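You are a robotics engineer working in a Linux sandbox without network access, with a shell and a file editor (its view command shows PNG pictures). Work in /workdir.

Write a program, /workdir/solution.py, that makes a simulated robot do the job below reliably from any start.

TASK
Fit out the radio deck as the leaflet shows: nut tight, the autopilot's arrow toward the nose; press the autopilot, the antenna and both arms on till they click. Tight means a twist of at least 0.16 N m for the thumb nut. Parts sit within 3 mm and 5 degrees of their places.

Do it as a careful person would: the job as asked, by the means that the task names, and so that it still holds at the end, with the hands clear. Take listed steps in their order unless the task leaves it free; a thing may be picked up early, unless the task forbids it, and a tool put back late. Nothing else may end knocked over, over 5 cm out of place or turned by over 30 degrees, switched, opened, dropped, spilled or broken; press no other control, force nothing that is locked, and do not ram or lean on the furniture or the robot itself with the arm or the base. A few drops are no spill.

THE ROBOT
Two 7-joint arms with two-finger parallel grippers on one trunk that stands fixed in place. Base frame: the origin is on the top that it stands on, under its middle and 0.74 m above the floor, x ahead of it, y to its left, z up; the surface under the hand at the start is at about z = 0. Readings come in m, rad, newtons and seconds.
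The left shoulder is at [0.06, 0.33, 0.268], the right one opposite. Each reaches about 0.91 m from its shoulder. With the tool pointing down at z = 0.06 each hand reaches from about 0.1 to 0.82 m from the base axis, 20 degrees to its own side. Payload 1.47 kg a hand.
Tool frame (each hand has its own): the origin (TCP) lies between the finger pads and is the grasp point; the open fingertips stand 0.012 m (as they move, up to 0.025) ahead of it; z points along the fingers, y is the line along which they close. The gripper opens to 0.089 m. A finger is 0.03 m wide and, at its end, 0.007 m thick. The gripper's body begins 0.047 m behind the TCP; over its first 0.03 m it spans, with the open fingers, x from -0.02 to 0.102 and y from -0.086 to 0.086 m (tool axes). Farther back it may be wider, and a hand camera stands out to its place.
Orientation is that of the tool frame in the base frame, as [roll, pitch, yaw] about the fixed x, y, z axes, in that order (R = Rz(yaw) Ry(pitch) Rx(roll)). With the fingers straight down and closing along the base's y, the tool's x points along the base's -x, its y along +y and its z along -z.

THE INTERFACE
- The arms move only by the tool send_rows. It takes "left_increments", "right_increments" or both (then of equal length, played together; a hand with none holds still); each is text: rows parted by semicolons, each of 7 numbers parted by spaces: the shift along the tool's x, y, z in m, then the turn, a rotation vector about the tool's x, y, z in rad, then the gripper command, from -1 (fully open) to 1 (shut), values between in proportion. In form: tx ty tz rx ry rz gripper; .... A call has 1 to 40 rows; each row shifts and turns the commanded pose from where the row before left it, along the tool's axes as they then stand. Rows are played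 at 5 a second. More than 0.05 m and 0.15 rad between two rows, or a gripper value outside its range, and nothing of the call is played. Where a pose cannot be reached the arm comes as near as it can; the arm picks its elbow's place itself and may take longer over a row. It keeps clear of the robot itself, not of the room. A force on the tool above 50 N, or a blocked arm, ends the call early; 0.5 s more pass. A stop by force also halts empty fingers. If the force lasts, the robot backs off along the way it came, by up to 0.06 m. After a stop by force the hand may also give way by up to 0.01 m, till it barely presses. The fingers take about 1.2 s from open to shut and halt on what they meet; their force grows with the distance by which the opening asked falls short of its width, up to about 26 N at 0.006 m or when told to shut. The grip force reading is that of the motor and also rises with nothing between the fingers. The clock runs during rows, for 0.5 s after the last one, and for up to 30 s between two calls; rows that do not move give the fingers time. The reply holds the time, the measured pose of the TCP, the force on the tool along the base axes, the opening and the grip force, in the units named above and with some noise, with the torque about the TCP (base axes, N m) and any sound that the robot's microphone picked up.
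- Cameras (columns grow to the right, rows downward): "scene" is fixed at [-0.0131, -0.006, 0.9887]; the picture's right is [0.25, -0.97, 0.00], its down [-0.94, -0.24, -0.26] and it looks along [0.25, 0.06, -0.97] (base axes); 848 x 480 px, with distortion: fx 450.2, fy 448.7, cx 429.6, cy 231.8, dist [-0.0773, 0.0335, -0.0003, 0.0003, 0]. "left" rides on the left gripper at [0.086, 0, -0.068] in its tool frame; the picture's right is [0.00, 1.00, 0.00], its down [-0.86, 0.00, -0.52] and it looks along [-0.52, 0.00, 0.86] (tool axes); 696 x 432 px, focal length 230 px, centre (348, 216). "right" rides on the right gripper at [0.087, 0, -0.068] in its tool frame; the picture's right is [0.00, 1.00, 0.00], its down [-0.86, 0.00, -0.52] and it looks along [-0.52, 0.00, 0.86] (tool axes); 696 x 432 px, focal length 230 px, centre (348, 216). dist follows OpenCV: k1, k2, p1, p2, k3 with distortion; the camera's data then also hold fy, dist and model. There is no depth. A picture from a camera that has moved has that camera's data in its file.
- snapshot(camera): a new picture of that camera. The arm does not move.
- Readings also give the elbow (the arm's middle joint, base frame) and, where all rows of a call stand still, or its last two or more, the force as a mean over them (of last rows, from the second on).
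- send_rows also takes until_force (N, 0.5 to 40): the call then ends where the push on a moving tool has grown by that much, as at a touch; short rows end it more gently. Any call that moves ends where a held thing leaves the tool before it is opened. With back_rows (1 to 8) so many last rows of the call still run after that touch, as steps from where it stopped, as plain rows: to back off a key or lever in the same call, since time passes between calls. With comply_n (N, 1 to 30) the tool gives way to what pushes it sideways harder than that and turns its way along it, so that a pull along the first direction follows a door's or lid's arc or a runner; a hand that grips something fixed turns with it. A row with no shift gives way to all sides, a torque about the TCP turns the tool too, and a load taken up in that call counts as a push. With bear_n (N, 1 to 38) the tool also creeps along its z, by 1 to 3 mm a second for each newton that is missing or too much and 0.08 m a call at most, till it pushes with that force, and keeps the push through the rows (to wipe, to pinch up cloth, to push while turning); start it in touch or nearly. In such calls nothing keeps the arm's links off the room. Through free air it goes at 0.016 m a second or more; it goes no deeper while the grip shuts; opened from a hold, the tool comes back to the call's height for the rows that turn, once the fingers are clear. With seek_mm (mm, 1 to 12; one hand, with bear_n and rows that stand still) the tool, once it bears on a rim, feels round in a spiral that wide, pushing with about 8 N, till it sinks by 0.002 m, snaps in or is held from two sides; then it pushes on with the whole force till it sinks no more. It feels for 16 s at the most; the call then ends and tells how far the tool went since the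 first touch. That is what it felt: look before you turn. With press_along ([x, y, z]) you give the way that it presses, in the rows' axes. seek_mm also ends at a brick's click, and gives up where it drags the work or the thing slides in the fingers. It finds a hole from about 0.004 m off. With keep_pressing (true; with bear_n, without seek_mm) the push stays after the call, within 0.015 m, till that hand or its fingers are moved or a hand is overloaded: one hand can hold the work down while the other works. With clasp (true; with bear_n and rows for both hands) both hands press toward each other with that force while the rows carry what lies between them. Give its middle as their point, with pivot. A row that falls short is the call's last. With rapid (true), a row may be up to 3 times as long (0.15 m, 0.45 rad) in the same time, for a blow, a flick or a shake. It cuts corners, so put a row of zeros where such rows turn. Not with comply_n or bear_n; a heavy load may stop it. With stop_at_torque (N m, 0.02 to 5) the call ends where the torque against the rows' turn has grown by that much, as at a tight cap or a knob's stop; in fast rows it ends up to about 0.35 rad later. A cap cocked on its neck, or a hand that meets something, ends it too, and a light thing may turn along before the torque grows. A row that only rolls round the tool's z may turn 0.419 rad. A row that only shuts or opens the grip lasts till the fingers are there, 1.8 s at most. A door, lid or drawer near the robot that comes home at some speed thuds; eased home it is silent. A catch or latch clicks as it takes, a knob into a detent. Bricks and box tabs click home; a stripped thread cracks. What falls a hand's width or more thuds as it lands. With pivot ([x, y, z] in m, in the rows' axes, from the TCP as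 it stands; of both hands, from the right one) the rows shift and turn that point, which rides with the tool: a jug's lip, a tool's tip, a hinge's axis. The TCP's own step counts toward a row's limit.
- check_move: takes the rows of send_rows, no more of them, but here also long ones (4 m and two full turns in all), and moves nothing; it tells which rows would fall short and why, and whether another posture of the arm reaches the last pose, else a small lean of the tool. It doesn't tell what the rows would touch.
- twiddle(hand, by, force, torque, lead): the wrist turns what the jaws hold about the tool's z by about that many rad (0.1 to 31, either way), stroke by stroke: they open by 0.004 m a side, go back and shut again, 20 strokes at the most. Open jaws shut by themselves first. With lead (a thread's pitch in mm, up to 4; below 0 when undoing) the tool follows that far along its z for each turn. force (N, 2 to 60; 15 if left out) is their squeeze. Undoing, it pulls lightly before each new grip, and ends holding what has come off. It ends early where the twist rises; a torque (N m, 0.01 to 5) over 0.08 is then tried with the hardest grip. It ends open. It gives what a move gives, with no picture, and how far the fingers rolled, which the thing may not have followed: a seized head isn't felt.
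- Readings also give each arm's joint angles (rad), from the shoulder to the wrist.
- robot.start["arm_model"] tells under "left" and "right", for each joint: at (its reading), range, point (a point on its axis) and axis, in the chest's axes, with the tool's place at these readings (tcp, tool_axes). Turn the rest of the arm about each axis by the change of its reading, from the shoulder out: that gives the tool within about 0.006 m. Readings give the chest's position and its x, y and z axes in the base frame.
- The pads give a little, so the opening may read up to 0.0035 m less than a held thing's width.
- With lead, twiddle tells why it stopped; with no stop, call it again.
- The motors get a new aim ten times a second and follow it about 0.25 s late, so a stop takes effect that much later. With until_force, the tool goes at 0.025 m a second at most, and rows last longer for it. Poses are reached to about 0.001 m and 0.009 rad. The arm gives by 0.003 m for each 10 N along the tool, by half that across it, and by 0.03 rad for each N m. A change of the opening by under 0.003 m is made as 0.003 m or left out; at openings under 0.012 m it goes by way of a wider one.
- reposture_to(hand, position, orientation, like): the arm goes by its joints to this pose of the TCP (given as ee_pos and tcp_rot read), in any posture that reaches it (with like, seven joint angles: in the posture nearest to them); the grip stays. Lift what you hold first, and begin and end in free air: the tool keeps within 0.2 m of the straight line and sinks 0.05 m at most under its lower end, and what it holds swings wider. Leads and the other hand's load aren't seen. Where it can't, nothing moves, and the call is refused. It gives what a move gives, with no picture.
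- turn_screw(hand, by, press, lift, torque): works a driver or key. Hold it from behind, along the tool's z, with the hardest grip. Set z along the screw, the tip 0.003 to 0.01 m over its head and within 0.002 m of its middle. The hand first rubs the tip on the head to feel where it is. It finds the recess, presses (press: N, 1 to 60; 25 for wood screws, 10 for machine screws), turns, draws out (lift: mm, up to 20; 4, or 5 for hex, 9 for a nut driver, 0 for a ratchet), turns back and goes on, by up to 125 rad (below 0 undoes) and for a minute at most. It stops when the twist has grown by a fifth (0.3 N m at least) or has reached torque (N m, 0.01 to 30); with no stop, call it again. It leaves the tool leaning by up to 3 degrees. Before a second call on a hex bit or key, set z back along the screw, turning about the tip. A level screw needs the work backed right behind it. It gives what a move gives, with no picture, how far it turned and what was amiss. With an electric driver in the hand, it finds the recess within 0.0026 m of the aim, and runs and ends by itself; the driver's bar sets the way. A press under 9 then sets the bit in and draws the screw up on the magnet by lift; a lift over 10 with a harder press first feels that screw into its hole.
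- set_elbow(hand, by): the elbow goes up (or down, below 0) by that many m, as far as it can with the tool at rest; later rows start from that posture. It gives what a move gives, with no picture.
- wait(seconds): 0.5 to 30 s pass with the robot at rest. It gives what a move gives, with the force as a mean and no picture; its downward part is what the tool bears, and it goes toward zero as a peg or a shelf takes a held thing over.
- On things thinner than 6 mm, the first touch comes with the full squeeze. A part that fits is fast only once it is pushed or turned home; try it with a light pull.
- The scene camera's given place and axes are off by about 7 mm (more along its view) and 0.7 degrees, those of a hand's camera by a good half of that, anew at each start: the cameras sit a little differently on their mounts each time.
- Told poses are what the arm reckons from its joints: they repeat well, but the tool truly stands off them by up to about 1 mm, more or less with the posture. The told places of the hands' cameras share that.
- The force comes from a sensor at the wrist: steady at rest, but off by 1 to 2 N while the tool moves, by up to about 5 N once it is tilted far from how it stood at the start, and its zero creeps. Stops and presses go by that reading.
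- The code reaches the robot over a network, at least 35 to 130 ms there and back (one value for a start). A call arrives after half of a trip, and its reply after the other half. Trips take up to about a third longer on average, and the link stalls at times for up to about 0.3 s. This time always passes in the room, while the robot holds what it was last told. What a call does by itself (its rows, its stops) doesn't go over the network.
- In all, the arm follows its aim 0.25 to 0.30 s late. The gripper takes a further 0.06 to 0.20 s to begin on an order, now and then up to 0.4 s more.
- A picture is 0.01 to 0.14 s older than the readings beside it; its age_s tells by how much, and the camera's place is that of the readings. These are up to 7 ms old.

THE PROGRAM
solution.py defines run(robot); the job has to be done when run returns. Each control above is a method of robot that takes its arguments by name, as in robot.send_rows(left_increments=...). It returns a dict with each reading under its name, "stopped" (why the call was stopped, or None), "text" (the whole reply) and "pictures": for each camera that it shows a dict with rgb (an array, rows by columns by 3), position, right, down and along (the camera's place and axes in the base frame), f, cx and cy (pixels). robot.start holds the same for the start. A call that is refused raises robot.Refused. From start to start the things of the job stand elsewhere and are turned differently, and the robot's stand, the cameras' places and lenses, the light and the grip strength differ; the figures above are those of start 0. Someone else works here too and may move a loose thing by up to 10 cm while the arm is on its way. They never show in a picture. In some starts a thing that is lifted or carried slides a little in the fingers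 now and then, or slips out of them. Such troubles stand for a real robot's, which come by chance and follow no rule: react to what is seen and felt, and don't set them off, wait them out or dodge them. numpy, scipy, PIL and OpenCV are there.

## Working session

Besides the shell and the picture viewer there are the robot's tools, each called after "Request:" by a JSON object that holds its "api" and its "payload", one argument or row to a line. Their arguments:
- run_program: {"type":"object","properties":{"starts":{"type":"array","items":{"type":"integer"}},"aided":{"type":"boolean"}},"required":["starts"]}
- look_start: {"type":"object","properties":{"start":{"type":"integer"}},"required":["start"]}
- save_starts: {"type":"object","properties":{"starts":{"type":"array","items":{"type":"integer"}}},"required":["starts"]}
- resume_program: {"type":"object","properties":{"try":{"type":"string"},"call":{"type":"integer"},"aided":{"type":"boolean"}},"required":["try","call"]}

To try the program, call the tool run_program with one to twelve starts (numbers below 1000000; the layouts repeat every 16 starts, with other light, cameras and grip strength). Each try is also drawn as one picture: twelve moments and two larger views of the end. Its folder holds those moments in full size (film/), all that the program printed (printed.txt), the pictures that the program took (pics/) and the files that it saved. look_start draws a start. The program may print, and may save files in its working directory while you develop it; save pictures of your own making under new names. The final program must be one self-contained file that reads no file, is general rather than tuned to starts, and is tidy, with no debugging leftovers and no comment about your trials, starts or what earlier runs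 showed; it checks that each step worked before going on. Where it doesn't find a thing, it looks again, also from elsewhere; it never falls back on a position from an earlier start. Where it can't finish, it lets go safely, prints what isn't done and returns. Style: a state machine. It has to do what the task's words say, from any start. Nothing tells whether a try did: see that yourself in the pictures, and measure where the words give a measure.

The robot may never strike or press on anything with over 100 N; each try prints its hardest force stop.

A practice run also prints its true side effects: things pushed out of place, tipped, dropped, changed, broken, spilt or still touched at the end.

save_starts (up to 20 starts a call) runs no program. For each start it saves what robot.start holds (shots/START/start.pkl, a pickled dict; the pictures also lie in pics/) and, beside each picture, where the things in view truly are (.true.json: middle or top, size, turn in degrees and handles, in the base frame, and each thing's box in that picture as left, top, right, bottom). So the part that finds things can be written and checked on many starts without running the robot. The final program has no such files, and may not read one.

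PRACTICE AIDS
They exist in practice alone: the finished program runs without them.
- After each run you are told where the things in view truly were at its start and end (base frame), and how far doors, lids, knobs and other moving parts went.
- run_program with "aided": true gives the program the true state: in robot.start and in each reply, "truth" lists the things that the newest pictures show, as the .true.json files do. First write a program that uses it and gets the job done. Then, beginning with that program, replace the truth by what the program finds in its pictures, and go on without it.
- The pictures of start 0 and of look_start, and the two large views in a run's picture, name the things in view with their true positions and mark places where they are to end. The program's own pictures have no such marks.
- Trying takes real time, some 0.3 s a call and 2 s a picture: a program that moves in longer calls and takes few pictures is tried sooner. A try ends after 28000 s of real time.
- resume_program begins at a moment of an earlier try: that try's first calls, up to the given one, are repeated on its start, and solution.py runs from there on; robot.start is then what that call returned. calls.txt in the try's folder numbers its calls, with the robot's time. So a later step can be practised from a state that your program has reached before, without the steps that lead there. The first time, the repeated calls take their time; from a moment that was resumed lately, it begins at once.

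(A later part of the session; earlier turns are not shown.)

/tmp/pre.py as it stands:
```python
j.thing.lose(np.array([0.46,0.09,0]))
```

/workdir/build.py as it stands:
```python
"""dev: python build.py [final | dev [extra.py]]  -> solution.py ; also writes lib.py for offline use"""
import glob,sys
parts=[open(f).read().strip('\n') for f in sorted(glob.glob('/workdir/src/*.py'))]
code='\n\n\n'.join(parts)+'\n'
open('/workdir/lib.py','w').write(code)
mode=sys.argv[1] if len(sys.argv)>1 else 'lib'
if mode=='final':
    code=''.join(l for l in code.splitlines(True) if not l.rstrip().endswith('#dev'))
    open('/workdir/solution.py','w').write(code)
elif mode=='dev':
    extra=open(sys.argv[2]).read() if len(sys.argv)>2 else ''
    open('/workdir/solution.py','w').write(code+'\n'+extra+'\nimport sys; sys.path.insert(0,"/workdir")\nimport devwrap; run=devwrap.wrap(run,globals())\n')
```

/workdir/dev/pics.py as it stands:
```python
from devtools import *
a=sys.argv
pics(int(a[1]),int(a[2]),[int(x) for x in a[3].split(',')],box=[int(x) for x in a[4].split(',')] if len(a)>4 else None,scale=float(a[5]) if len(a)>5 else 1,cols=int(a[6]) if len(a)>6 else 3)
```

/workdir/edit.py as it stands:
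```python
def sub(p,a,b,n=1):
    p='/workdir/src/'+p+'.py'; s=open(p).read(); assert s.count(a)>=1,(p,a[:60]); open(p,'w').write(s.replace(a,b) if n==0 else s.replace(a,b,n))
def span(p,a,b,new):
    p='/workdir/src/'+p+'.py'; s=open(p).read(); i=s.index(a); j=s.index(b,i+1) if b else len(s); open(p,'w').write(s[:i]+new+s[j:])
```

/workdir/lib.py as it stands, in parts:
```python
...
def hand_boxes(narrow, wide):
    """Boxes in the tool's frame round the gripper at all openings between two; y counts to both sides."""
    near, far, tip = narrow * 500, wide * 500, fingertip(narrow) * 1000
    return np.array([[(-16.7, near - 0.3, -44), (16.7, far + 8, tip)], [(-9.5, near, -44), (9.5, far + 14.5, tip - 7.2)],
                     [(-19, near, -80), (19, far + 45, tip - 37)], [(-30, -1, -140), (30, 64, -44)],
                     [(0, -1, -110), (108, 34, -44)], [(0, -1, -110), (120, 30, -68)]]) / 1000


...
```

```bash
cd /workdir; cat > /tmp/e.py <<'E'
from edit import *
sub('h_room',"""[(-30, -1, -140), (30, 64, -44)],
                     [(0, -1, -110), (108, 34, -44)], [(0, -1, -110), (120, 30, -68)]]) / 1000""","""[(-30, -1, -140), (30, 64, -44)],
                     [(-41, -1, -160), (41, 45, -68)], [(0, -1, -110), (108, 34, -44)], [(0, -1, -110), (120, 30, -68)]]) / 1000""")
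E
./py /tmp/e.py; ./py build.py dev; cat dev/t_plan.py; (./py dev/t_plan.py 0,1,2,3,4,5 > /tmp/p1.txt 2>&1 &  ./py dev/t_plan.py 6,7,8,9,11,13 > /tmp/p2.txt 2>&1; wait); cat /tmp/p1.txt /tmp/p2.txt | cut -c1-400
```

```text
from devtools import *
import traceback
cal=pickle.load(open('dev/cal.pkl','rb')); S=surveys()
K={k.name:k for k in LOOSE+[DECK,BOARD]}
def setup(s):
    arms,V=views(S[s]); arms['left'].mount_error=twist(cal[s][0][:6]); A=[arms['left'],arms['right']]
    room=Room(A)
    for n,p in pickle.load(open(f'dev/found{s}.pkl','rb')):
        if n=='deck': room.deck.pose=p
        elif n=='leaflet': room.boards.append(Thing(BOARD,p))
        elif n in K: next(t for t in room.loose if t.kind is K[n] and t.pose is None).pose=p
    for v in V: v.expect(room.things())
    room.chart(V); return A,room,V
def desc(m):
    t=m.source@m.grip; g=m.target@m.grip
    return f"{m.arm.name[0]} c{m.cost:.1f} w{m.width*1000:.0f} tilt{np.degrees(np.arccos(-t[2,2].clip(-1,1))):.0f}>{np.degrees(np.arccos(-g[2,2].clip(-1,1))):.0f} tip{(apply(m.grip,(0,0,fingertip(m.width)))*1000).round()} sp{m.spare*1000:.1f}/{m.release*1000:.1f}"+(f" out{(m.way_out*1000).round()}" if m.way_out.any() else '')+('' if m.final else f" via {m.target[:2,3].round(2)} up{m.target[2,2]:.1f}")
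if __name__=='__main__':
  for s in map(int,sys.argv[1].split(',')):
    A,room,V=setup(s); print('START',s,len(room.clutter))
    for st in STEPS:
        th=next(t for t in room.loose if t.kind is st.kind and not t.fixed); seat=room.deck.pose@st.seat; out=[]; t0=time.time()
        try:
            for k in range(4):
                m=Planner(room,A,th,st).next_move(); out.append(desc(m)); th.pose=m.target
                if m.final: break
        except Trouble as e: out.append('TROUBLE '+str(e))
        th.pose=seat; th.fixed=True
        if len(sys.argv)>2 or len(out)>1 or 'TROUBLE' in out[0] or 'out' in out[0] or m.cost>4.5: print(f'  {st.name[:14]:14s} {time.time()-t0:.1f}s',' | '.join(out))
START 0 14825
  antenna        1.6s l c6.2 w42 tilt47>45 tip[-1.  0. 42.] sp6.0/3.0
START 1 8674
  front servo    0.8s l c10.0 w20 tilt30>30 tip[ 8.  0. 10.] sp6.0/6.0 via [0.18 0.07] up1.0 | l c2.0 w20 tilt0>0 tip[ 6.  0. 28.] sp6.0/3.0
  autopilot      0.3s l c3.8 w36 tilt0>0 tip[19.  0.  5.] sp2.5/3.0 out[ 6. 15.  2.]
  antenna        3.5s l c9.1 w42 tilt0>20 tip[ 3.  0. 50.] sp6.0/6.0 via [0.27 0.55] up0.3 | l c2.8 w42 tilt25>45 tip[ 4.  0. 46.] sp6.0/3.0
START 2 12874
  autopilot      0.2s l c1.9 w50 tilt0>0 tip[ 0. -3.  5.] sp6.0/3.0 out[-3.  7.  2.]
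  antenna        1.7s l c6.8 w42 tilt47>45 tip[ 4.  0. 39.] sp6.0/3.0 out[6. 6. 2.]
START 3 14838
  antenna        3.0s l c9.1 w42 tilt15>5 tip[ 3.  0. 49.] sp6.0/6.0 via [ 0.19 -0.01] up0.3 | l c2.8 w42 tilt25>45 tip[ 4.  0. 46.] sp6.0/3.0
START 4 13783
  thumb nut      5.7s l c15.3 w25 tilt0>30 tip[ 3.  0. 14.] sp6.0/6.0 via [0.42 0.18] up0.5 | l c8.5 w25 tilt30>30 tip[ 2.  0. 11.] sp6.0/6.0 via [0.42 0.17] up1.0 | l c0.2 w25 tilt0>0 tip[0. 0. 8.] sp6.0/3.0
  antenna        3.3s l c9.1 w42 tilt0>20 tip[ 3.  0. 50.] sp6.0/6.0 via [0.5  0.38] up0.3 | l c3.7 w42 tilt25>45 tip[-1.  0. 42.] sp6.0/3.0
START 5 16022
  thumb nut      3.6s l c11.3 w25 tilt0>60 tip[ 3.  0. 16.] sp6.0/6.0 via [ 0.14 -0.05] up1.0 | l c0.2 w25 tilt0>0 tip[0. 0. 8.] sp6.0/3.0
START 6 14734
  clamp bar      0.5s l c17.3 w13 tilt30>30 tip[-35.   0.  10.] sp6.0/1.8
  thumb nut      3.6s l c7.8 w25 tilt15>15 tip[9. 0. 7.] sp6.0/6.0 via [0.18 0.01] up1.0 | l c0.2 w25 tilt0>0 tip[0. 0. 8.] sp6.0/3.0
  antenna        7.0s l c10.8 w14 tilt0>0 tip[ 7. -4. 51.] sp6.0/6.0 via [ 0.26 -0.11] up0.0 | l c5.0 w42 tilt45>45 tip[-4.  0. 39.] sp6.0/3.0
START 7 13220
  thumb nut      3.4s l c6.9 w25 tilt15>15 tip[-2.  0.  9.] sp6.0/6.0 via [0.16 0.07] up1.0 | l c0.2 w25 tilt0>0 tip[0. 0. 8.] sp6.0/3.0
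  antenna        1.5s l c6.1 w42 tilt47>45 tip[-1.  0. 42.] sp6.0/3.0
START 8 11973
  autopilot      0.4s l c4.3 w36 tilt15>15 tip[20.  0.  9.] sp6.0/3.0 out[-11.  11.   2.]
  antenna        1.4s l c4.5 w42 tilt45>45 tip[-1.  0. 44.] sp6.0/3.0
START 9 12611
  thumb nut      3.3s l c6.9 w25 tilt15>15 tip[-2.  0.  9.] sp6.0/6.0 via [0.22 0.09] up1.0 | l c0.2 w25 tilt0>0 tip[0. 0. 8.] sp6.0/3.0
  front servo ar 0.9s l c8.8 w12 tilt15>15 tip[-3.  0.  6.] sp6.0/6.0 via [0.22 0.09] up1.0 | l c1.3 w12 tilt0>0 tip[3. 0. 6.] sp6.0/3.0
  battery        0.4s l c2.6 w70 tilt0>0 tip[ 0. 11.  9.] sp6.0/3.0 out[ 6. 15.  2.]
START 11 9196
  rear servo     0.3s l c5.9 w20 tilt15>15 tip[15.  0. 35.] sp2.5/3.0
  thumb nut      3.6s l c8.1 w25 tilt30>30 tip[ 3.  0. 10.] sp6.0/6.0 via [0.28 0.15] up1.0 | l c0.2 w25 tilt0>0 tip[0. 0. 8.] sp6.0/3.0
  antenna        3.4s l c10.6 w42 tilt15>35 tip[ 3.  0. 51.] sp6.0/6.0 via [0.08 0.61] up0.3 | l c2.8 w42 tilt25>45 tip[ 4.  0. 46.] sp6.0/3.0
START 13 8280
  front servo    0.1s l c5.0 w20 tilt15>15 tip[15.  0. 31.] sp6.0/3.0
  clamp bar      0.2s l c5.2 w13 tilt15>15 tip[-4.  0. 12.] sp2.5/3.0
  thumb nut      3.2s l c6.9 w25 tilt15>15 tip[-2.  0.  9.] sp6.0/6.0 via [0.26 0.13] up1.0 | l c0.2 w25 tilt0>0 tip[0. 0. 8.] sp6.0/3.0
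  rear servo arm 0.8s l c8.8 w12 tilt15>15 tip[-3.  0.  6.] sp6.0/6.0 via [0.26 0.13] up1.0 | l c1.3 w12 tilt0>0 tip[-3.  0.  6.] sp6.0/3.0
  antenna        3.1s l c9.2 w42 tilt0>20 tip[ 3.  0. 47.] sp6.0/6.0 via [0.44 0.12] up0.3 | l c2.8 w42 tilt25>45 tip[ 4.  0. 46.] sp6.0/3.0
```

```bash
cd /workdir; : > /tmp/pre.py; ./py build.py dev
```

```text
(no output)
```

Request:
{"api": "run_program", "payload": {
  "starts": [21,22,23,24,25,26,27,28]
}}

```text
start 21: the program ran to its end; ended at 266 s after 147 calls; force stops 0; side effects: none; picture: runs/024_start21/film.png
truly, at the start (base frame, m): tail servo middle [0.243, 0.211, 0.022], turned -56.0 degrees; tail servo middle [0.43, 0.205, 0.022], turned -1.0 degrees; clamp bar middle [0.088, 0.066, 0.007], turned 65.0 degrees; battery pack middle [0.173, 0.251, 0.01], turned -27.0 degrees; servo arm middle [0.221, 0.127, 0.019], turned -94.0 degrees; servo arm middle [0.213, 0.019, 0.019], turned -94.0 degrees; thumb nut middle [0.082, 0.096, 0.011], turned -121.0 degrees; autopilot middle [0.446, 0.468, 0.009], turned -28.0 degrees; satellite antenna middle [0.479, 0.139, 0.014], turned -47.0 degrees; radio deck leaflet middle [0.606, 0.157, 0.133], turned -89.0 degrees; receiver box middle [0.387, 0.56, 0.009], turned 0.0 degrees; peg strip middle [0.217, 0.073, 0.01], turned -94.0 degrees; blue mailer right lid wing middle [0.392, 0.67, 0.002], turned to 0.0 degrees (shut 90.0, open 0.0); blue mailer right back ear middle [0.303, 0.66, 0.002], turned to 0.0 degrees (shut 90.0, open 0.0); antenna holder middle [0.452, 0.385, 0.01], turned -90.0 degrees; blue mailer right inner wall middle [0.217, 0.581, 0.002], turned to 0.0 degrees (shut 90.0, open 0.0)
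truly, at the end (base frame, m): tail servo middle [0.362, 0.118, 0.03], turned 0.0 degrees; tail servo middle [0.362, 0.062, 0.03], turned 0.0 degrees; clamp bar middle [0.352, 0.09, 0.045], turned -90.0 degrees; battery pack middle [0.173, 0.251, 0.01], turned -27.0 degrees; servo arm middle [0.221, 0.127, 0.019], turned -94.0 degrees; servo arm middle [0.213, 0.019, 0.019], turned -94.0 degrees; thumb nut middle [0.082, 0.096, 0.011], turned -123.0 degrees; autopilot middle [0.446, 0.468, 0.009], turned -28.0 degrees; satellite antenna middle [0.479, 0.139, 0.014], turned -47.0 degrees; peg strip middle [0.217, 0.073, 0.01], turned -94.0 degrees; blue lead plug middle [0.369, -0.386, 0.005], turned -90.0 degrees; blue signal lead middle [0.275, -0.362, 0.003]; blue lead plug middle [0.369, -0.338, 0.005], turned -90.0 degrees; yellow signal lead middle [0.275, -0.246, 0.003]; yellow lead plug middle [0.369, -0.27, 0.005], turned -90.0 degrees
truly, parts that move: blue mailer right lid wing turns from 90 (shut) to 0 (open) degrees: 0 at the start, 0 to 0 on the way, 0 at the end; blue mailer right back ear turns from 90 (shut) to 0 (open) degrees: 0 at the start, 0 to 0 on the way, 0 at the end; blue mailer right inner wall turns from 90 (shut) to 0 (open) degrees: 0 at the start, 0 to 0 on the way, 0 at the end; blue mailer right wall top turns from 90 (shut) to 0 (open) degrees: 0 at the start, 0 to 0 on the way, 0 at the end
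rear servo: the hand could not lift it
rear servo: the hand could not lift it
rear servo: the hand could not lift it
rear servo: the hand could not lift it
rear servo: the hand could not lift it
rear servo: the hand could not lift it
thumb nut: the left arm finds no free way
thumb nut: the left arm finds no free way
thumb nut: the left arm finds no free way
thumb nut: the left arm finds no free way
thumb nut: the left arm finds no free way
thumb nut: the left arm finds no free way
thumb nut: the left arm finds no free way
thumb nut: the left arm finds no free way
thumb nut: the left arm finds no free way
thumb nut: the left arm finds no free way
thumb nut: the left arm finds no free way
Not done: thumb nut, front servo arm, rear servo arm, battery, autopilot, antenna

start 22: the program ran to its end; ended at 775 s after 374 calls; force stops 0; side effects: none; picture: runs/024_start22/film.png
truly, at the start (base frame, m): tail servo middle [0.182, -0.084, 0.022], turned 99.0 degrees; tail servo middle [0.374, -0.107, 0.022], turned 160.0 degrees; clamp bar middle [0.158, 0.271, 0.007], turned 91.0 degrees; battery pack middle [0.064, 0.227, 0.01], turned -128.0 degrees; servo arm middle [0.159, 0.143, 0.019], turned -127.0 degrees; servo arm middle [0.094, 0.056, 0.019], turned -127.0 degrees; thumb nut middle [0.226, 0.258, 0.01], turned 76.0 degrees; autopilot middle [0.26, 0.335, 0.009], turned 135.0 degrees; satellite antenna middle [0.339, 0.283, 0.021], turned 174.0 degrees; radio deck leaflet middle [0.562, 0.115, 0.133], turned -92.0 degrees; receiver box middle [0.337, 0.51, 0.009], turned 0.0 degrees; blue mailer right lid wing middle [0.342, 0.62, 0.002], turned to 0.0 degrees (shut 90.0, open 0.0); blue mailer right back ear middle [0.254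, 0.61, 0.002], turned to 0.0 degrees (shut 90.0, open 0.0); antenna holder middle [0.402, 0.335, 0.01], turned -90.0 degrees; mailer leaflet middle [0.586, 0.725, 0.133], turned -90.0 degrees; blue mailer lid middle [0.341, 0.725, 0.002], turned to -0.0 degrees (shut 90.0, open 0.0)
truly, at the end (base frame, m): tail servo middle [0.312, 0.068, 0.03], turned 0.0 degrees; tail servo middle [0.312, 0.012, 0.03], turned -1.0 degrees; clamp bar middle [0.303, 0.039, 0.044], turned 90.0 degrees; battery pack middle [0.312, 0.184, 0.044], turned -90.0 degrees; servo arm middle [0.322, 0.068, 0.052], turned 0.0 degrees; servo arm middle [0.322, 0.012, 0.052], turned -180.0 degrees; thumb nut middle [0.303, 0.04, 0.061], turned 2.0 degrees; autopilot middle [0.312, 0.124, 0.045], turned -90.0 degrees; satellite antenna middle [0.312, 0.242, 0.066], turned -35.0 degrees; peg strip middle [0.126, 0.099, 0.01], turned -127.0 degrees; radio deck leaflet middle [0.562, 0.115, 0.133], turned -92.0 degrees; antenna holder middle [0.402, 0.335, 0.01], turned -90.0 degrees; blue lead plug middle [0.319, -0.436, 0.005], turned -90.0 degrees; blue lead plug middle [0.319, -0.388, 0.005], turned -90.0 degrees; blue signal lead middle [0.225, -0.412, 0.003]; wiring chart middle [0.578, -0.47, 0.133], turned -90.0 degrees
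truly, parts that move: blue mailer right lid wing turns from 90 (shut) to 0 (open) degrees: 0 at the start, 0 to 0 on the way, 0 at the end; blue mailer right back ear turns from 90 (shut) to 0 (open) degrees: 0 at the start, 0 to 0 on the way, 0 at the end; blue mailer lid turns from 90 (shut) to 0 (open) degrees: -0 at the start, -0 to -0 on the way, -0 at the end; blue mailer right inner wall turns from 90 (shut) to 0 (open) degrees: 0 at the start, 0 to 0 on the way, 0 at the end; blue mailer right wall top turns from 90 (shut) to 0 (open) degrees: 0 at the start, 0 to 0 on the way, 0 at the end; blue mailer right outer wall turns from 90 (shut) to 0 (open) degrees: -0 at the start, -0 to -0 on the way, -0 at the end; blue mailer right front ear turns from 90 (shut) to 0 (open) degrees: -0 at the start, -0 to -0 on the way, -0 at the end; blue mailer back wall turns from 90 (shut) to 0 (open) degrees: -0 at the start, -0 to -0 on the way, -0 at the end
clamp bar: it does not go into its seat
rear servo arm: it does not sit in its place
rear servo arm: the jaws did not shut on the part
rear servo arm: the hand could not lift it
rear servo arm: the hand could not lift it
The radio deck is fitted out.

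start 23: the program ran to its end; ended at 655 s after 299 calls; force stops 0; side effects: none; picture: runs/024_start23/film.png
truly, at the start (base frame, m): tail servo middle [0.452, 0.211, 0.022], turned 60.0 degrees; tail servo middle [0.458, 0.088, 0.022], turned -61.0 degrees; clamp bar middle [0.104, 0.104, 0.007], turned -168.0 degrees; battery pack middle [0.294, 0.42, 0.01], turned -43.0 degrees; servo arm middle [0.246, 0.131, 0.019], turned -75.0 degrees; servo arm middle [0.275, 0.027, 0.019], turned -75.0 degrees; thumb nut middle [0.235, 0.323, 0.01], turned -167.0 degrees; autopilot middle [0.254, 0.216, 0.009], turned 37.0 degrees; satellite antenna middle [0.122, 0.211, 0.021], turned -169.0 degrees; peg strip middle [0.26, 0.079, 0.01], turned -75.0 degrees; receiver box middle [0.387, 0.56, 0.009], turned 0.0 degrees; blue mailer right inner wall middle [0.217, 0.581, 0.002], turned to 0.0 degrees (shut 90.0, open 0.0); antenna holder middle [0.452, 0.385, 0.01], turned -90.0 degrees; blue mailer right wall top middle [0.217, 0.615, 0.002], turned to 0.0 degrees (shut 90.0, open 0.0); radio deck leaflet middle [0.601, 0.146, 0.133], turned -89.0 degrees; blue mailer right back ear middle [0.303, 0.66, 0.002], turned to 0.0 degrees (shut 90.0, open 0.0)
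truly, at the end (base frame, m): tail servo middle [0.362, 0.118, 0.03], turned 0.0 degrees; tail servo middle [0.362, 0.062, 0.03], turned 0.0 degrees; clamp bar middle [0.353, 0.091, 0.044], turned -91.0 degrees; battery pack middle [0.362, 0.234, 0.044], turned -90.0 degrees; servo arm middle [0.372, 0.062, 0.052], turned -180.0 degrees; servo arm middle [0.372, 0.118, 0.052], turned 180.0 degrees; thumb nut middle [0.353, 0.09, 0.061], turned -60.0 degrees; autopilot middle [0.362, 0.174, 0.045], turned -90.0 degrees; satellite antenna middle [0.362, 0.292, 0.066], turned -62.0 degrees; peg strip middle [0.26, 0.079, 0.01], turned -75.0 degrees; radio deck leaflet middle [0.601, 0.146, 0.133], turned -89.0 degrees; antenna holder middle [0.452, 0.385, 0.01], turned -90.0 degrees; blue lead plug middle [0.369, -0.386, 0.005], turned -90.0 degrees; blue signal lead middle [0.275, -0.362, 0.003]; blue lead plug middle [0.369, -0.338, 0.005], turned -90.0 degrees; yellow lead plug middle [0.369, -0.222, 0.005], turned -90.0 degrees
truly, parts that move: blue mailer right inner wall turns from 90 (shut) to 0 (open) degrees: 0 at the start, 0 to 0 on the way, 0 at the end; blue mailer right wall top turns from 90 (shut) to 0 (open) degrees: 0 at the start, 0 to 0 on the way, 0 at the end; blue mailer right back ear turns from 90 (shut) to 0 (open) degrees: 0 at the start, 0 to 0 on the way, 0 at the end; blue mailer right lid wing turns from 90 (shut) to 0 (open) degrees: 0 at the start, 0 to 0 on the way, 0 at the end; blue mailer right outer wall turns from 90 (shut) to 0 (open) degrees: -0 at the start, -0 to -0 on the way, -0 at the end; blue mailer back wall turns from 90 (shut) to 0 (open) degrees: -0 at the start, -0 to -0 on the way, -0 at the end
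front servo arm: the servo arm slipped out of the fingers
battery: the battery slipped out of the fingers
The radio deck is fitted out.

start 24: the program ran to its end; ended at 515 s after 232 calls; force stops 0; side effects: none; picture: runs/024_start24/film.png
truly, at the start (base frame, m): tail servo middle [0.39, 0.024, 0.022], turned -10.0 degrees; tail servo middle [0.46, 0.189, 0.022], turned -81.0 degrees; clamp bar middle [0.107, 0.211, 0.007], turned 139.0 degrees; servo arm middle [0.243, 0.223, 0.019], turned -96.0 degrees; servo arm middle [0.232, 0.115, 0.019], turned -96.0 degrees; thumb nut middle [0.274, 0.18, 0.01], turned -136.0 degrees; autopilot middle [0.29, 0.343, 0.009], turned 48.0 degrees; satellite antenna middle [0.372, 0.504, 0.021], turned 71.0 degrees; radio deck leaflet middle [0.618, 0.289, 0.133], turned -94.0 degrees; yellow lead plug middle [0.369, -0.122, 0.005], turned -90.0 degrees; antenna holder middle [0.452, 0.485, 0.01], turned -90.0 degrees; yellow lead plug middle [0.369, -0.17, 0.005], turned -90.0 degrees; peg strip middle [0.238, 0.169, 0.01], turned -96.0 degrees; yellow signal lead middle [0.275, -0.146, 0.003]; receiver box middle [0.387, 0.66, 0.009], turned 0.0 degrees; blue lead plug middle [0.369, -0.238, 0.005], turned -90.0 degrees
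truly, at the end (base frame, m): tail servo middle [0.362, 0.218, 0.03], turned 0.0 degrees; tail servo middle [0.362, 0.161, 0.03], turned 0.0 degrees; clamp bar middle [0.353, 0.19, 0.044], turned 90.0 degrees; battery pack middle [0.362, 0.334, 0.044], turned 90.0 degrees; servo arm middle [0.372, 0.161, 0.051], turned -180.0 degrees; servo arm middle [0.372, 0.218, 0.051], turned -180.0 degrees; thumb nut middle [0.353, 0.19, 0.061], turned -167.0 degrees; autopilot middle [0.362, 0.274, 0.045], turned -90.0 degrees; satellite antenna middle [0.362, 0.392, 0.066], turned 30.0 degrees; peg strip middle [0.239, 0.17, 0.01], turned -96.0 degrees; radio deck leaflet middle [0.618, 0.289, 0.133], turned -94.0 degrees; blue lead plug middle [0.369, -0.286, 0.005], turned -90.0 degrees; blue signal lead middle [0.275, -0.262, 0.003]; blue lead plug middle [0.369, -0.238, 0.005], turned -90.0 degrees; receiver box middle [0.387, 0.66, 0.009], turned 0.0 degrees; yellow lead plug middle [0.369, -0.122, 0.005], turned -90.0 degrees
truly, parts that move: blue mailer right inner wall turns from 90 (shut) to 0 (open) degrees: 0 at the start, 0 to 0 on the way, 0 at the end; blue mailer right lid wing turns from 90 (shut) to 0 (open) degrees: 0 at the start, 0 to 0 on the way, 0 at the end; blue mailer right back ear turns from 90 (shut) to 0 (open) degrees: 0 at the start, 0 to 0 on the way, 0 at the end; blue mailer right wall top turns from 90 (shut) to 0 (open) degrees: 0 at the start, 0 to 0 on the way, 0 at the end; blue mailer right outer wall turns from 90 (shut) to 0 (open) degrees: -0 at the start, -0 to -0 on the way, -0 at the end; blue mailer right front ear turns from 90 (shut) to 0 (open) degrees: -0 at the start, -0 to -0 on the way, -0 at the end
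The radio deck is fitted out.

start 25: the program ran to its end; ended at 571 s after 262 calls; force stops 0; side effects: none; picture: runs/024_start25/film.png
truly, at the start (base frame, m): tail servo middle [0.233, 0.478, 0.022], turned -48.0 degrees; tail servo middle [0.409, 0.056, 0.022], turned -107.0 degrees; clamp bar middle [0.196, 0.536, 0.007], turned 166.0 degrees; battery pack middle [0.366, 0.434, 0.01], turned 98.0 degrees; servo arm middle [0.232, 0.282, 0.019], turned -129.0 degrees; servo arm middle [0.164, 0.198, 0.019], turned -129.0 degrees; thumb nut middle [0.162, 0.487, 0.01], turned 67.0 degrees; autopilot middle [0.374, 0.529, 0.009], turned 46.0 degrees; satellite antenna middle [0.472, 0.201, 0.021], turned 79.0 degrees; blue mailer right front ear middle [0.13, 0.76, 0.002], turned to -0.0 degrees (shut 90.0, open 0.0); blue mailer right wall top middle [0.217, 0.715, 0.002], turned to 0.0 degrees (shut 90.0, open 0.0); blue mailer right outer wall middle [0.217, 0.75, 0.002], turned to -0.0 degrees (shut 90.0, open 0.0); blue mailer right inner wall middle [0.217, 0.681, 0.002], turned to 0.0 degrees (shut 90.0, open 0.0); blue mailer front wall middle [0.129, 0.875, 0.002], turned to 0.0 degrees (shut 90.0, open 0.0); blue mailer middle [0.217, 0.875, 0.002], turned -90.0 degrees; blue mailer right back ear middle [0.303, 0.76, 0.002], turned to 0.0 degrees (shut 90.0, open 0.0)
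truly, at the end (base frame, m): tail servo middle [0.362, 0.218, 0.03], turned 0.0 degrees; tail servo middle [0.362, 0.162, 0.03], turned 0.0 degrees; clamp bar middle [0.353, 0.19, 0.044], turned 90.0 degrees; battery pack middle [0.361, 0.334, 0.044], turned 90.0 degrees; servo arm middle [0.372, 0.218, 0.052], turned -180.0 degrees; servo arm middle [0.372, 0.162, 0.052], turned -180.0 degrees; thumb nut middle [0.353, 0.19, 0.061], turned -68.0 degrees; autopilot middle [0.362, 0.274, 0.045], turned -90.0 degrees; satellite antenna middle [0.362, 0.392, 0.066], turned 30.0 degrees; peg strip middle [0.198, 0.24, 0.01], turned -129.0 degrees; radio deck leaflet middle [0.622, 0.22, 0.133], turned -90.0 degrees; antenna holder middle [0.452, 0.485, 0.01], turned -90.0 degrees; blue lead plug middle [0.369, -0.286, 0.005], turned -90.0 degrees; blue signal lead middle [0.275, -0.262, 0.003]; blue lead plug middle [0.369, -0.238, 0.005], turned -90.0 degrees; receiver box middle [0.387, 0.66, 0.009], turned 0.0 degrees
truly, parts that move: blue mailer right front ear turns from 90 (shut) to 0 (open) degrees: -0 at the start, -0 to -0 on the way, -0 at the end; blue mailer right wall top turns from 90 (shut) to 0 (open) degrees: 0 at the start, 0 to 0 on the way, 0 at the end; blue mailer right outer wall turns from 90 (shut) to 0 (open) degrees: -0 at the start, -0 to -0 on the way, -0 at the end; blue mailer right inner wall turns from 90 (shut) to 0 (open) degrees: 0 at the start, 0 to 0 on the way, 0 at the end; blue mailer front wall turns from 90 (shut) to 0 (open) degrees: 0 at the start, 0 to 0 on the way, 0 at the end; blue mailer right back ear turns from 90 (shut) to 0 (open) degrees: 0 at the start, 0 to 0 on the way, 0 at the end; blue mailer right lid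 wing turns from 90 (shut) to 0 (open) degrees: 0 at the start, 0 to 0 on the way, 0 at the end
The radio deck is fitted out.

start 26: the program ran to its end; ended at 602 s after 277 calls; force stops 0; side effects: none; picture: runs/024_start26/film.png
truly, at the start (base frame, m): tail servo middle [0.477, 0.115, 0.022], turned -149.0 degrees; tail servo middle [0.437, 0.196, 0.022], turned -136.0 degrees; clamp bar middle [0.304, 0.064, 0.007], turned -134.0 degrees; battery pack middle [0.202, 0.363, 0.01], turned -71.0 degrees; servo arm middle [0.196, 0.2, 0.019], turned -80.0 degrees; servo arm middle [0.215, 0.094, 0.019], turned -80.0 degrees; thumb nut middle [0.478, 0.412, 0.01], turned 124.0 degrees; autopilot middle [0.149, 0.45, 0.009], turned 179.0 degrees; satellite antenna middle [0.445, 0.315, 0.029], turned 179.0 degrees; antenna holder middle [0.452, 0.485, 0.01], turned -90.0 degrees; yellow lead plug middle [0.369, -0.122, 0.005], turned -90.0 degrees; yellow lead plug middle [0.369, -0.17, 0.005], turned -90.0 degrees; radio deck leaflet middle [0.631, 0.241, 0.133], turned -90.0 degrees; receiver box middle [0.387, 0.66, 0.009], turned 0.0 degrees; yellow signal lead middle [0.275, -0.146, 0.003]; blue lead plug middle [0.369, -0.238, 0.005], turned -90.0 degrees
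truly, at the end (base frame, m): tail servo middle [0.362, 0.218, 0.03], turned 0.0 degrees; tail servo middle [0.362, 0.162, 0.03], turned 1.0 degrees; clamp bar middle [0.354, 0.19, 0.044], turned -90.0 degrees; battery pack middle [0.362, 0.334, 0.044], turned -90.0 degrees; servo arm middle [0.372, 0.162, 0.052], turned -1.0 degrees; servo arm middle [0.372, 0.218, 0.052], turned -180.0 degrees; thumb nut middle [0.353, 0.19, 0.061], turned 0.0 degrees; autopilot middle [0.362, 0.274, 0.045], turned -90.0 degrees; satellite antenna middle [0.362, 0.392, 0.066], turned -157.0 degrees; peg strip middle [0.205, 0.147, 0.01], turned -80.0 degrees; radio deck leaflet middle [0.631, 0.241, 0.133], turned -90.0 degrees; blue lead plug middle [0.369, -0.286, 0.005], turned -90.0 degrees; blue signal lead middle [0.275, -0.262, 0.003]; blue lead plug middle [0.369, -0.238, 0.005], turned -90.0 degrees; receiver box middle [0.387, 0.66, 0.009], turned 0.0 degrees; yellow lead plug middle [0.369, -0.122, 0.005], turned -90.0 degrees
truly, parts that move: blue mailer right inner wall turns from 90 (shut) to 0 (open) degrees: 0 at the start, 0 to 0 on the way, 0 at the end; blue mailer right lid wing turns from 90 (shut) to 0 (open) degrees: 0 at the start, 0 to 0 on the way, 0 at the end; blue mailer right back ear turns from 90 (shut) to 0 (open) degrees: 0 at the start, 0 to 0 on the way, 0 at the end; blue mailer right wall top turns from 90 (shut) to 0 (open) degrees: 0 at the start, 0 to 0 on the way, 0 at the end; blue mailer right outer wall turns from 90 (shut) to 0 (open) degrees: -0 at the start, -0 to -0 on the way, -0 at the end; blue mailer right front ear turns from 90 (shut) to 0 (open) degrees: -0 at the start, -0 to -0 on the way, -0 at the end; blue mailer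 front wall turns from 90 (shut) to 0 (open) degrees: 0 at the start, 0 to 0 on the way, 0 at the end
rear servo: the hand met something on its way down
rear servo arm: it does not go into its seat
autopilot: the autopilot slipped out of the fingers
The radio deck is fitted out.

start 27: the program ran to its end; ended at 633 s after 303 calls; force stops 0; side effects: none; picture: runs/024_start27/film.png
truly, at the start (base frame, m): tail servo middle [0.187, 0.14, 0.022], turned -143.0 degrees; tail servo middle [0.434, 0.316, 0.022], turned -146.0 degrees; clamp bar middle [0.233, 0.449, 0.007], turned 65.0 degrees; battery pack middle [0.214, 0.602, 0.01], turned 9.0 degrees; servo arm middle [0.237, 0.368, 0.019], turned -91.0 degrees; servo arm middle [0.234, 0.26, 0.019], turned -91.0 degrees; thumb nut middle [0.171, 0.296, 0.01], turned 12.0 degrees; autopilot middle [0.363, 0.54, 0.009], turned -90.0 degrees; satellite antenna middle [0.158, 0.508, 0.021], turned 46.0 degrees; yellow lead plug middle [0.369, -0.022, 0.005], turned -90.0 degrees; yellow lead plug middle [0.369, -0.07, 0.005], turned -90.0 degrees; yellow signal lead middle [0.275, -0.046, 0.003]; blue lead plug middle [0.369, -0.138, 0.005], turned -90.0 degrees; blue lead plug middle [0.369, -0.186, 0.005], turned -90.0 degrees; blue signal lead middle [0.275, -0.162, 0.003]; blue mailer right front ear middle [0.13, 0.86, 0.002], turned to -0.0 degrees (shut 90.0, open 0.0)
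truly, at the end (base frame, m): tail servo middle [0.362, 0.318, 0.03], turned 0.0 degrees; tail servo middle [0.362, 0.262, 0.03], turned 0.0 degrees; clamp bar middle [0.353, 0.29, 0.044], turned -90.0 degrees; battery pack middle [0.361, 0.434, 0.044], turned -90.0 degrees; servo arm middle [0.372, 0.318, 0.052], turned -180.0 degrees; servo arm middle [0.372, 0.262, 0.052], turned 0.0 degrees; thumb nut middle [0.353, 0.29, 0.061], turned -38.0 degrees; autopilot middle [0.362, 0.374, 0.045], turned -90.0 degrees; satellite antenna middle [0.362, 0.492, 0.066], turned 56.0 degrees; peg strip middle [0.236, 0.314, 0.01], turned -91.0 degrees; radio deck leaflet middle [0.618, 0.321, 0.133], turned -88.0 degrees; antenna holder middle [0.452, 0.585, 0.01], turned -90.0 degrees; receiver box middle [0.387, 0.76, 0.009], turned 0.0 degrees; blue lead plug middle [0.369, -0.186, 0.005], turned -90.0 degrees; blue signal lead middle [0.275, -0.162, 0.003]; yellow lead plug middle [0.369, -0.022, 0.005], turned -90.0 degrees
truly, parts that move: blue mailer right front ear turns from 90 (shut) to 0 (open) degrees: -0 at the start, -0 to -0 on the way, -0 at the end; blue mailer right inner wall turns from 90 (shut) to 0 (open) degrees: 0 at the start, 0 to 0 on the way, 0 at the end; blue mailer right wall top turns from 90 (shut) to 0 (open) degrees: 0 at the start, 0 to 0 on the way, 0 at the end; blue mailer right outer wall turns from 90 (shut) to 0 (open) degrees: -0 at the start, -0 to -0 on the way, -0 at the end; blue mailer right lid wing turns from 90 (shut) to 0 (open) degrees: 0 at the start, 0 to 0 on the way, 0 at the end; blue mailer right back ear turns from 90 (shut) to 0 (open) degrees: 0 at the start, 0 to 0 on the way, 0 at the end
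The radio deck is fitted out.

start 28: the program ran to its end; ended at 736 s after 346 calls; force stops 0; side effects: none; picture: runs/024_start28/film.png
truly, at the start (base frame, m): tail servo middle [0.459, 0.218, 0.022], turned 121.0 degrees; tail servo middle [0.288, -0.136, 0.022], turned -46.0 degrees; clamp bar middle [0.114, 0.148, 0.007], turned -10.0 degrees; battery pack middle [0.199, 0.372, 0.01], turned 90.0 degrees; servo arm middle [0.209, 0.145, 0.019], turned -97.0 degrees; servo arm middle [0.196, 0.038, 0.019], turned -97.0 degrees; thumb nut middle [0.453, -0.025, 0.01], turned -105.0 degrees; autopilot middle [0.171, 0.267, 0.009], turned -164.0 degrees; satellite antenna middle [0.322, 0.372, 0.021], turned -87.0 degrees; receiver box middle [0.387, 0.56, 0.009], turned 0.0 degrees; radio deck leaflet middle [0.613, 0.212, 0.133], turned -85.0 degrees; blue mailer right back ear middle [0.304, 0.66, 0.002], turned to 0.0 degrees (shut 90.0, open 0.0); blue mailer right inner wall middle [0.217, 0.581, 0.002], turned to 0.0 degrees (shut 90.0, open 0.0); blue mailer right lid wing middle [0.392, 0.67, 0.002], turned to 0.0 degrees (shut 90.0, open 0.0); blue mailer right wall top middle [0.217, 0.615, 0.002], turned to 0.0 degrees (shut 90.0, open 0.0); blue mailer right outer wall middle [0.217, 0.65, 0.002], turned to -0.0 degrees (shut 90.0, open 0.0)
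truly, at the end (base frame, m): tail servo middle [0.362, 0.061, 0.03], turned 0.0 degrees; tail servo middle [0.362, 0.118, 0.03], turned 0.0 degrees; clamp bar middle [0.352, 0.089, 0.044], turned -90.0 degrees; battery pack middle [0.362, 0.234, 0.044], turned 90.0 degrees; servo arm middle [0.372, 0.061, 0.052], turned -180.0 degrees; servo arm middle [0.372, 0.118, 0.052], turned -180.0 degrees; thumb nut middle [0.353, 0.09, 0.061], turned -154.0 degrees; autopilot middle [0.362, 0.174, 0.045], turned -90.0 degrees; satellite antenna middle [0.362, 0.292, 0.066], turned 139.0 degrees; peg strip middle [0.202, 0.091, 0.01], turned -97.0 degrees; radio deck leaflet middle [0.613, 0.212, 0.133], turned -85.0 degrees; blue lead plug middle [0.369, -0.386, 0.005], turned -90.0 degrees; blue signal lead middle [0.275, -0.362, 0.003]; blue lead plug middle [0.369, -0.338, 0.005], turned -90.0 degrees; receiver box middle [0.387, 0.56, 0.009], turned 0.0 degrees; yellow lead plug middle [0.369, -0.222, 0.005], turned -90.0 degrees
truly, parts that move: blue mailer right back ear turns from 90 (shut) to 0 (open) degrees: 0 at the start, 0 to 0 on the way, 0 at the end; blue mailer right inner wall turns from 90 (shut) to 0 (open) degrees: 0 at the start, 0 to 0 on the way, 0 at the end; blue mailer right lid wing turns from 90 (shut) to 0 (open) degrees: 0 at the start, 0 to 0 on the way, 0 at the end; blue mailer right wall top turns from 90 (shut) to 0 (open) degrees: 0 at the start, 0 to 0 on the way, 0 at the end; blue mailer right outer wall turns from 90 (shut) to 0 (open) degrees: -0 at the start, -0 to -0 on the way, -0 at the end; blue mailer right front ear turns from 90 (shut) to 0 (open) degrees: -0 at the start, -0 to -0 on the way, -0 at the end; blue mailer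 lid turns from 90 (shut) to 0 (open) degrees: -0 at the start, -0 to -0 on the way, -0 at the end; blue mailer left front ear turns from 90 (shut) to 0 (open) degrees: -0 at the start, -0 to -0 on the way, -0 at the end
rear servo arm: the servo arm slipped out of the fingers
antenna: the antenna slipped out of the fingers
The radio deck is fitted out.
```

```bash
cd /workdir; W=170 X='hover|cpu| at \[|board|calib' ./ev 24 21 0 60 | uniq | head -50; grep -n "could not lift" -B4 runs/024_start21/log.txt | cut -c1-210 | head -30
```

```text
5: board 18810 [0.5121 0.1481]
5: board 4230 [ 0.5357 -0.3721]
5: board 3122 [0.5396 0.768 ]
22: calibrated left [ -3.2058   3.3483  -0.7903   2.6469  -5.4574   2.1219  -3.6215   4.4703 -27.0628] [[632 574 617 397 385 416]
22:  [655 601 653 400 392 419]]
22: board 83616 [0.5092 0.1539]
22: board 15257 [ 0.5309 -0.354 ]
22: board 11452 [0.6059 0.7661]
22: peg strip  at [0.214  0.072  0.0001] up 1.00 score 2962 agree 0.44 support 0.97 px 7054 share 0.95
22: battery  at [0.1723 0.2508 0.0002] up 1.00 score 3853 agree 0.48 support 0.86 px 10060 share 1.00
22: clamp bar  at [0.0857 0.0648 0.0001] up 1.00 score 625 agree 0.53 support 0.95 px 1271 share 1.00
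22: servo  at [0.2425 0.2104 0.0003] up 1.00 score 2628 agree 0.61 support 0.92 px 4913 share 1.00
22: servo  at [0.4298 0.2046 0.0002] up 1.00 score 1884 agree 0.42 support 0.90 px 5291 share 0.99
22: antenna  at [0.502  0.1512 0.0043] up 0.35 score 2899 agree 0.53 support 0.94 px 6005 share 0.99
22: autopilot  at [0.4454 0.4672 0.0001] up 1.00 score 1952 agree 0.51 support 0.91 px 4372 share 1.00
22: antenna holder  at [0.4514 0.3842 0.0004] up 1.00 score 2581 agree 0.55 support 1.00 px 4670 share 1.00
22: servo arm  at [0.2112 0.0183 0.0143] up 1.00 score 274 agree 0.50 support 0.89 px 654 share 1.00
22: servo arm  at [0.2201 0.1264 0.0143] up 1.00 score 644 agree 0.60 support 0.88 px 1290 share 0.84
22: thumb nut  at [0.0883 0.0922 0.0065] up 0.51 score 198 agree 0.32 support 1.00 px 613 share 0.97
22: ==== STEP front servo
22: move left 2.1 final tip [ 6.   0.  28.4] z [ 0.  0. -1.] 0.02 0.006 0.003 [0. 0. 0.]
25: hover [ 0.2 -0.3 -0.1] [-0.   0.   0.1] sup 0.91 agr 0.60 px 1618 share 1.00 sd [0.2 0.2 0.4]
27: hover [-0.1  0.4 -0.1] [-0.  -0.  -0.2] sup 0.91 agr 0.61 px 2335 share 1.00 sd [0.2 0.2 0.3]
33: deck [ 0.   0.2 -0.1] [-0.  0.  0.] sup 0.98 agr 0.53 px 34880 share 0.96 sd [0.1 0.1 0.1]
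33:   loose [-0.6 -0.3  0. ] [ 0.2 -0.2 -0.8] sup 0.71 agr 0.08 px 3377 share 1.00 sd [0.5 0.3 0.6] sd turn 0.5 
33: in hand [-0.1 -0.6 -0.5] [ 0.  -0.  -0.1] sup 0.73
35: deck [ 0.2  0.2 -0. ] [-0.1  0.   0. ] sup 0.93 agr 0.54 px 49700 share 0.92 sd [0.1 0.1 0.1]
35:   loose [-0.1 -0.   0.1] [ 0.2 -0.   0.1] sup 0.81 agr 0.18 px 3372 share 0.99 sd [0.4 0.2 0.5] sd turn 0.4 
35: in hand [-0. -0. -0.] [ 0. -0.  0.] sup 0.80
37: height [0.6 0.6 0.3]
40: fitted servo [ 0.4 -0.5  0.7] [-0.  -0.7 -0.1] sup 0.95 agr 0.51 px 1673 share 0.94 sd [0.8 0.4 1.3]
40: ==== STEP rear servo
40: move left 1.9 final tip [ 6.   0.  28.4] z [ 0.  0. -1.] 0.02 0.006 0.003 [0. 0. 0.]
43: hover [ 0.1  0.1 -0. ] [ 0.   0.  -0.1] sup 0.89 agr 0.61 px 1569 share 0.97 sd [0.3 0.2 0.4]
45: hover [0.1 0.  0. ] [ 0.  -0.   0.8] sup 0.88 agr 0.60 px 2306 share 0.99 sd [0.3 0.2 0.4]
48: TROUBLE the hand could not lift it
49: TROUBLE the hand could not lift it
50: TROUBLE the hand could not lift it
51: TROUBLE the hand could not lift it
52: TROUBLE the hand could not lift it
53: TROUBLE the hand could not lift it
57:   loose [ 5.4 -0.6 11.9] [ 0.  -1.  -0.3] sup 0.79 agr 0.45 px 2973 share 0.99 sd [0.4 0.5 0.6] sd turn 0.6 first 0.41
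57: in hand [ 3.2 -0.6 14.3] [ 0. -0.  0.] sup 0.73
59: set down height -2.0
68: servo  at [ 0.3424 -0.0551  0.0002] up 1.00 score 2362 agree 0.57 support 0.94 px 4546 share 1.00
68: move left 1.9 final tip [ 6.   0.  28.4] z [ 0.  0. -1.] 0.02 0.006 0.003 [0. 0. 0.]
71: hover [-0.2  0.1  0. ] [0.  0.  0.1] sup 0.92 agr 0.62 px 1612 share 1.00 sd [0.2 0.2 0.4]
73: hover [ 0.1 -0.   0. ] [-0.  -0.  -0.1] sup 0.93 agr 0.61 px 2329 share 1.00 sd [0.2 0.2 0.3]
79: deck [ 0.2  0.2 -0.2] [-0.  0.  0.] sup 0.93 agr 0.51 px 34144 share 0.93 sd [0.1 0.2 0.2]
79:   loose [-0.4 -0.4 -0.9] [ 0.  -1.3 -0.4] sup 0.60 agr 0.08 px 3443 share 0.99 sd [0.6 0.3 0.6] sd turn 0.7 
96-  #46 send_rows l n=4 {'until_force': 6} t=80.1 p=[0.436, 0.2041, 0.0536] f=[-0.2, 0.0, -0.1] w=0.0321 q3=-0.106  | 
97-STATE grasp
98-  #47 send_rows l n=1  t=81.6 p=[0.436, 0.2042, 0.0537] f=[-0.2, 0.0, 0.0] w=0.02 q3=-0.106  | 
99-  #48 send_rows l n=2 {'until_force': 12} t=83.0 p=[0.4355, 0.2044, 0.0549] f=[0.1, 0.1, 0.2] w=0.02 q3=-0.105 stopped in row 2 (left hand): TOUCH | 
100:TROUBLE the hand could not lift it
101-STATE recover
102-STATE put_aside
103-  #49 send_rows l n=2 {'until_force': 12} t=84.5 p=[0.4354, 0.2046, 0.0558] f=[0.3, -0.1, -0.3] w=0.02 q3=-0.105 stopped in row 2 (left hand): TOUCH | 
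104:TROUBLE the hand could not lift it
105-STATE recover
106-STATE put_aside
107-  #50 send_rows l n=3 {'until_force': 12} t=85.9 p=[0.4355, 0.2047, 0.0576] f=[0.3, -0.1, 0.3] w=0.02 q3=-0.103 stopped in row 3 (left hand): TOUCH | 
108:TROUBLE the hand could not lift it
109-STATE recover
110-STATE put_aside
111-  #51 send_rows l n=2 {'until_force': 12} t=87.4 p=[0.4357, 0.2047, 0.0587] f=[-0.1, 0.1, -0.6] w=0.02 q3=-0.103 stopped in row 2 (left hand): TOUCH | 
112:TROUBLE the hand could not lift it
113-STATE recover
114-STATE put_aside
115-  #52 send_rows l n=2 {'until_force': 12} t=88.8 p=[0.436, 0.2049, 0.0597] f=[0.0, 0.4, -0.5] w=0.02 q3=-0.101 stopped in row 2 (left hand): TOUCH | 
116:TROUBLE the hand could not lift it
117-STATE recover
118-STATE put_aside
119-  #53 send_rows l n=2 {'until_force': 12} t=90.3 p=[0.4361, 0.2047, 0.0618] f=[-0.1, -0.1, -0.1] w=0.02 q3=-0.099 stopped in row 2 (left hand): TOUCH | 
120:TROUBLE the hand could not lift it
```

```bash
cd /workdir; sed -n 120,128p runs/024_start21/log.txt | cut -c1-210; ./py dev/pics.py 24 21 43,45,57 150,100,550,432 1; echo; grep -n "no free way" -B14 runs/024_start21/log.txt | cut -c1-200 | head -30
```

```text
TROUBLE the hand could not lift it
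STATE recover
STATE put_aside
  #54 send_rows l n=3 {'until_force': 12} t=92.6 p=[0.4366, 0.2042, 0.076] f=[2.2, 0.1, -0.2] w=0.02 q3=-0.099  | 
  #55 send_rows l n=5  t=95.1 p=[0.4361, 0.2042, 0.1374] f=[0.0, 0.1, -0.8] w=0.02 q3=-0.094  | 
STATE carry
  #56 reposture_to l n=1  t=97.0 p=[0.3416, -0.0563, 0.138] f=[-0.3, 0.3, -0.7] w=0.02 q3=0.049  | 
STATE set_down
  #57 snap left

241-STATE approach
242-  #113 reposture_to l n=1  t=194.8 p=[0.0487, 0.1106, 0.1199] f=[-0.8, 2.0, -0.3] w=0.0304 q3=0.066  | 
243-  #114 send_rows l n=1  t=195.7 p=[0.0487, 0.1106, 0.1199] f=[-0.6, 2.0, -0.2] w=0.0304 q3=0.068  | 
244-  #115 snap left
245-hover [-0.1 -0.  -0. ] [-0.  -0.  -0.2] sup 1.00 agr 0.62 px 659 share 1.00 sd [0.3 0.3 0.4]
246-  #116 send_rows l n=7 {'until_force': 6} t=199.4 p=[0.0556, 0.1067, 0.0569] f=[-0.7, 2.1, -0.3] w=0.0304 q3=0.138  | 
247-  #117 snap left
248-hover [-0.   0.  -0.1] [-0.  -0.  -1.2] sup 0.96 agr 0.63 px 1320 share 1.00 sd [0.2 0.2 0.4]
249-  #118 send_rows l n=4 {'until_force': 6} t=201.9 p=[0.0695, 0.102, 0.0315] f=[-0.8, 2.2, -0.2] w=0.0304 q3=0.18  | 
250-STATE grasp
251-  #119 send_rows l n=1  t=203.2 p=[0.0695, 0.1021, 0.0315] f=[-0.6, 2.3, -0.3] w=0.0244 q3=0.18  | 
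252-  #120 send_rows l n=2 {'until_force': 12} t=204.7 p=[0.0689, 0.1019, 0.0463] f=[-0.6, 2.2, -0.8] w=0.0244 q3=0.145  | 
253-  #121 send_rows l n=5  t=206.3 p=[0.069, 0.1024, 0.1163] f=[-0.8, 2.1, -0.5] w=0.0244 q3=0.04  | 
254-STATE carry
255:TROUBLE the left arm finds no free way
256-STATE recover
257-STATE put_aside
258-  #122 send_rows l n=3 {'until_force': 12} t=208.2 p=[0.0695, 0.1021, 0.1311] f=[-0.6, 2.3, -0.4] w=0.0244 q3=0.019  | 
259-  #123 send_rows l n=1  t=209.1 p=[0.0696, 0.1025, 0.1362] f=[-0.6, 2.1, -0.6] w=0.0244 q3=0.021  | 
260-STATE carry
261:TROUBLE the left arm finds no free way
262-STATE recover
263-STATE put_aside
264-  #124 send_rows l n=2 {'until_force': 12} t=212.1 p=[0.0688, 0.1018, 0.151] f=[-0.7, 1.9, -0.5] w=0.0244 q3=0.028  | 
265-  #125 send_rows l n=1  t=213.0 p=[0.0689, 0.1022, 0.156] f=[-0.5, 2.3, -0.6] w=0.0244 q3=0.03  | 
266-STATE carry
267:TROUBLE the left arm finds no free way
268-STATE recover
269-STATE put_aside
270-  #126 send_rows l n=3 {'until_force': 12} t=215.9 p=[0.0692, 0.102, 0.1716] f=[-0.7, 2.1, -0.3] w=0.0244 q3=0.035  | 
```

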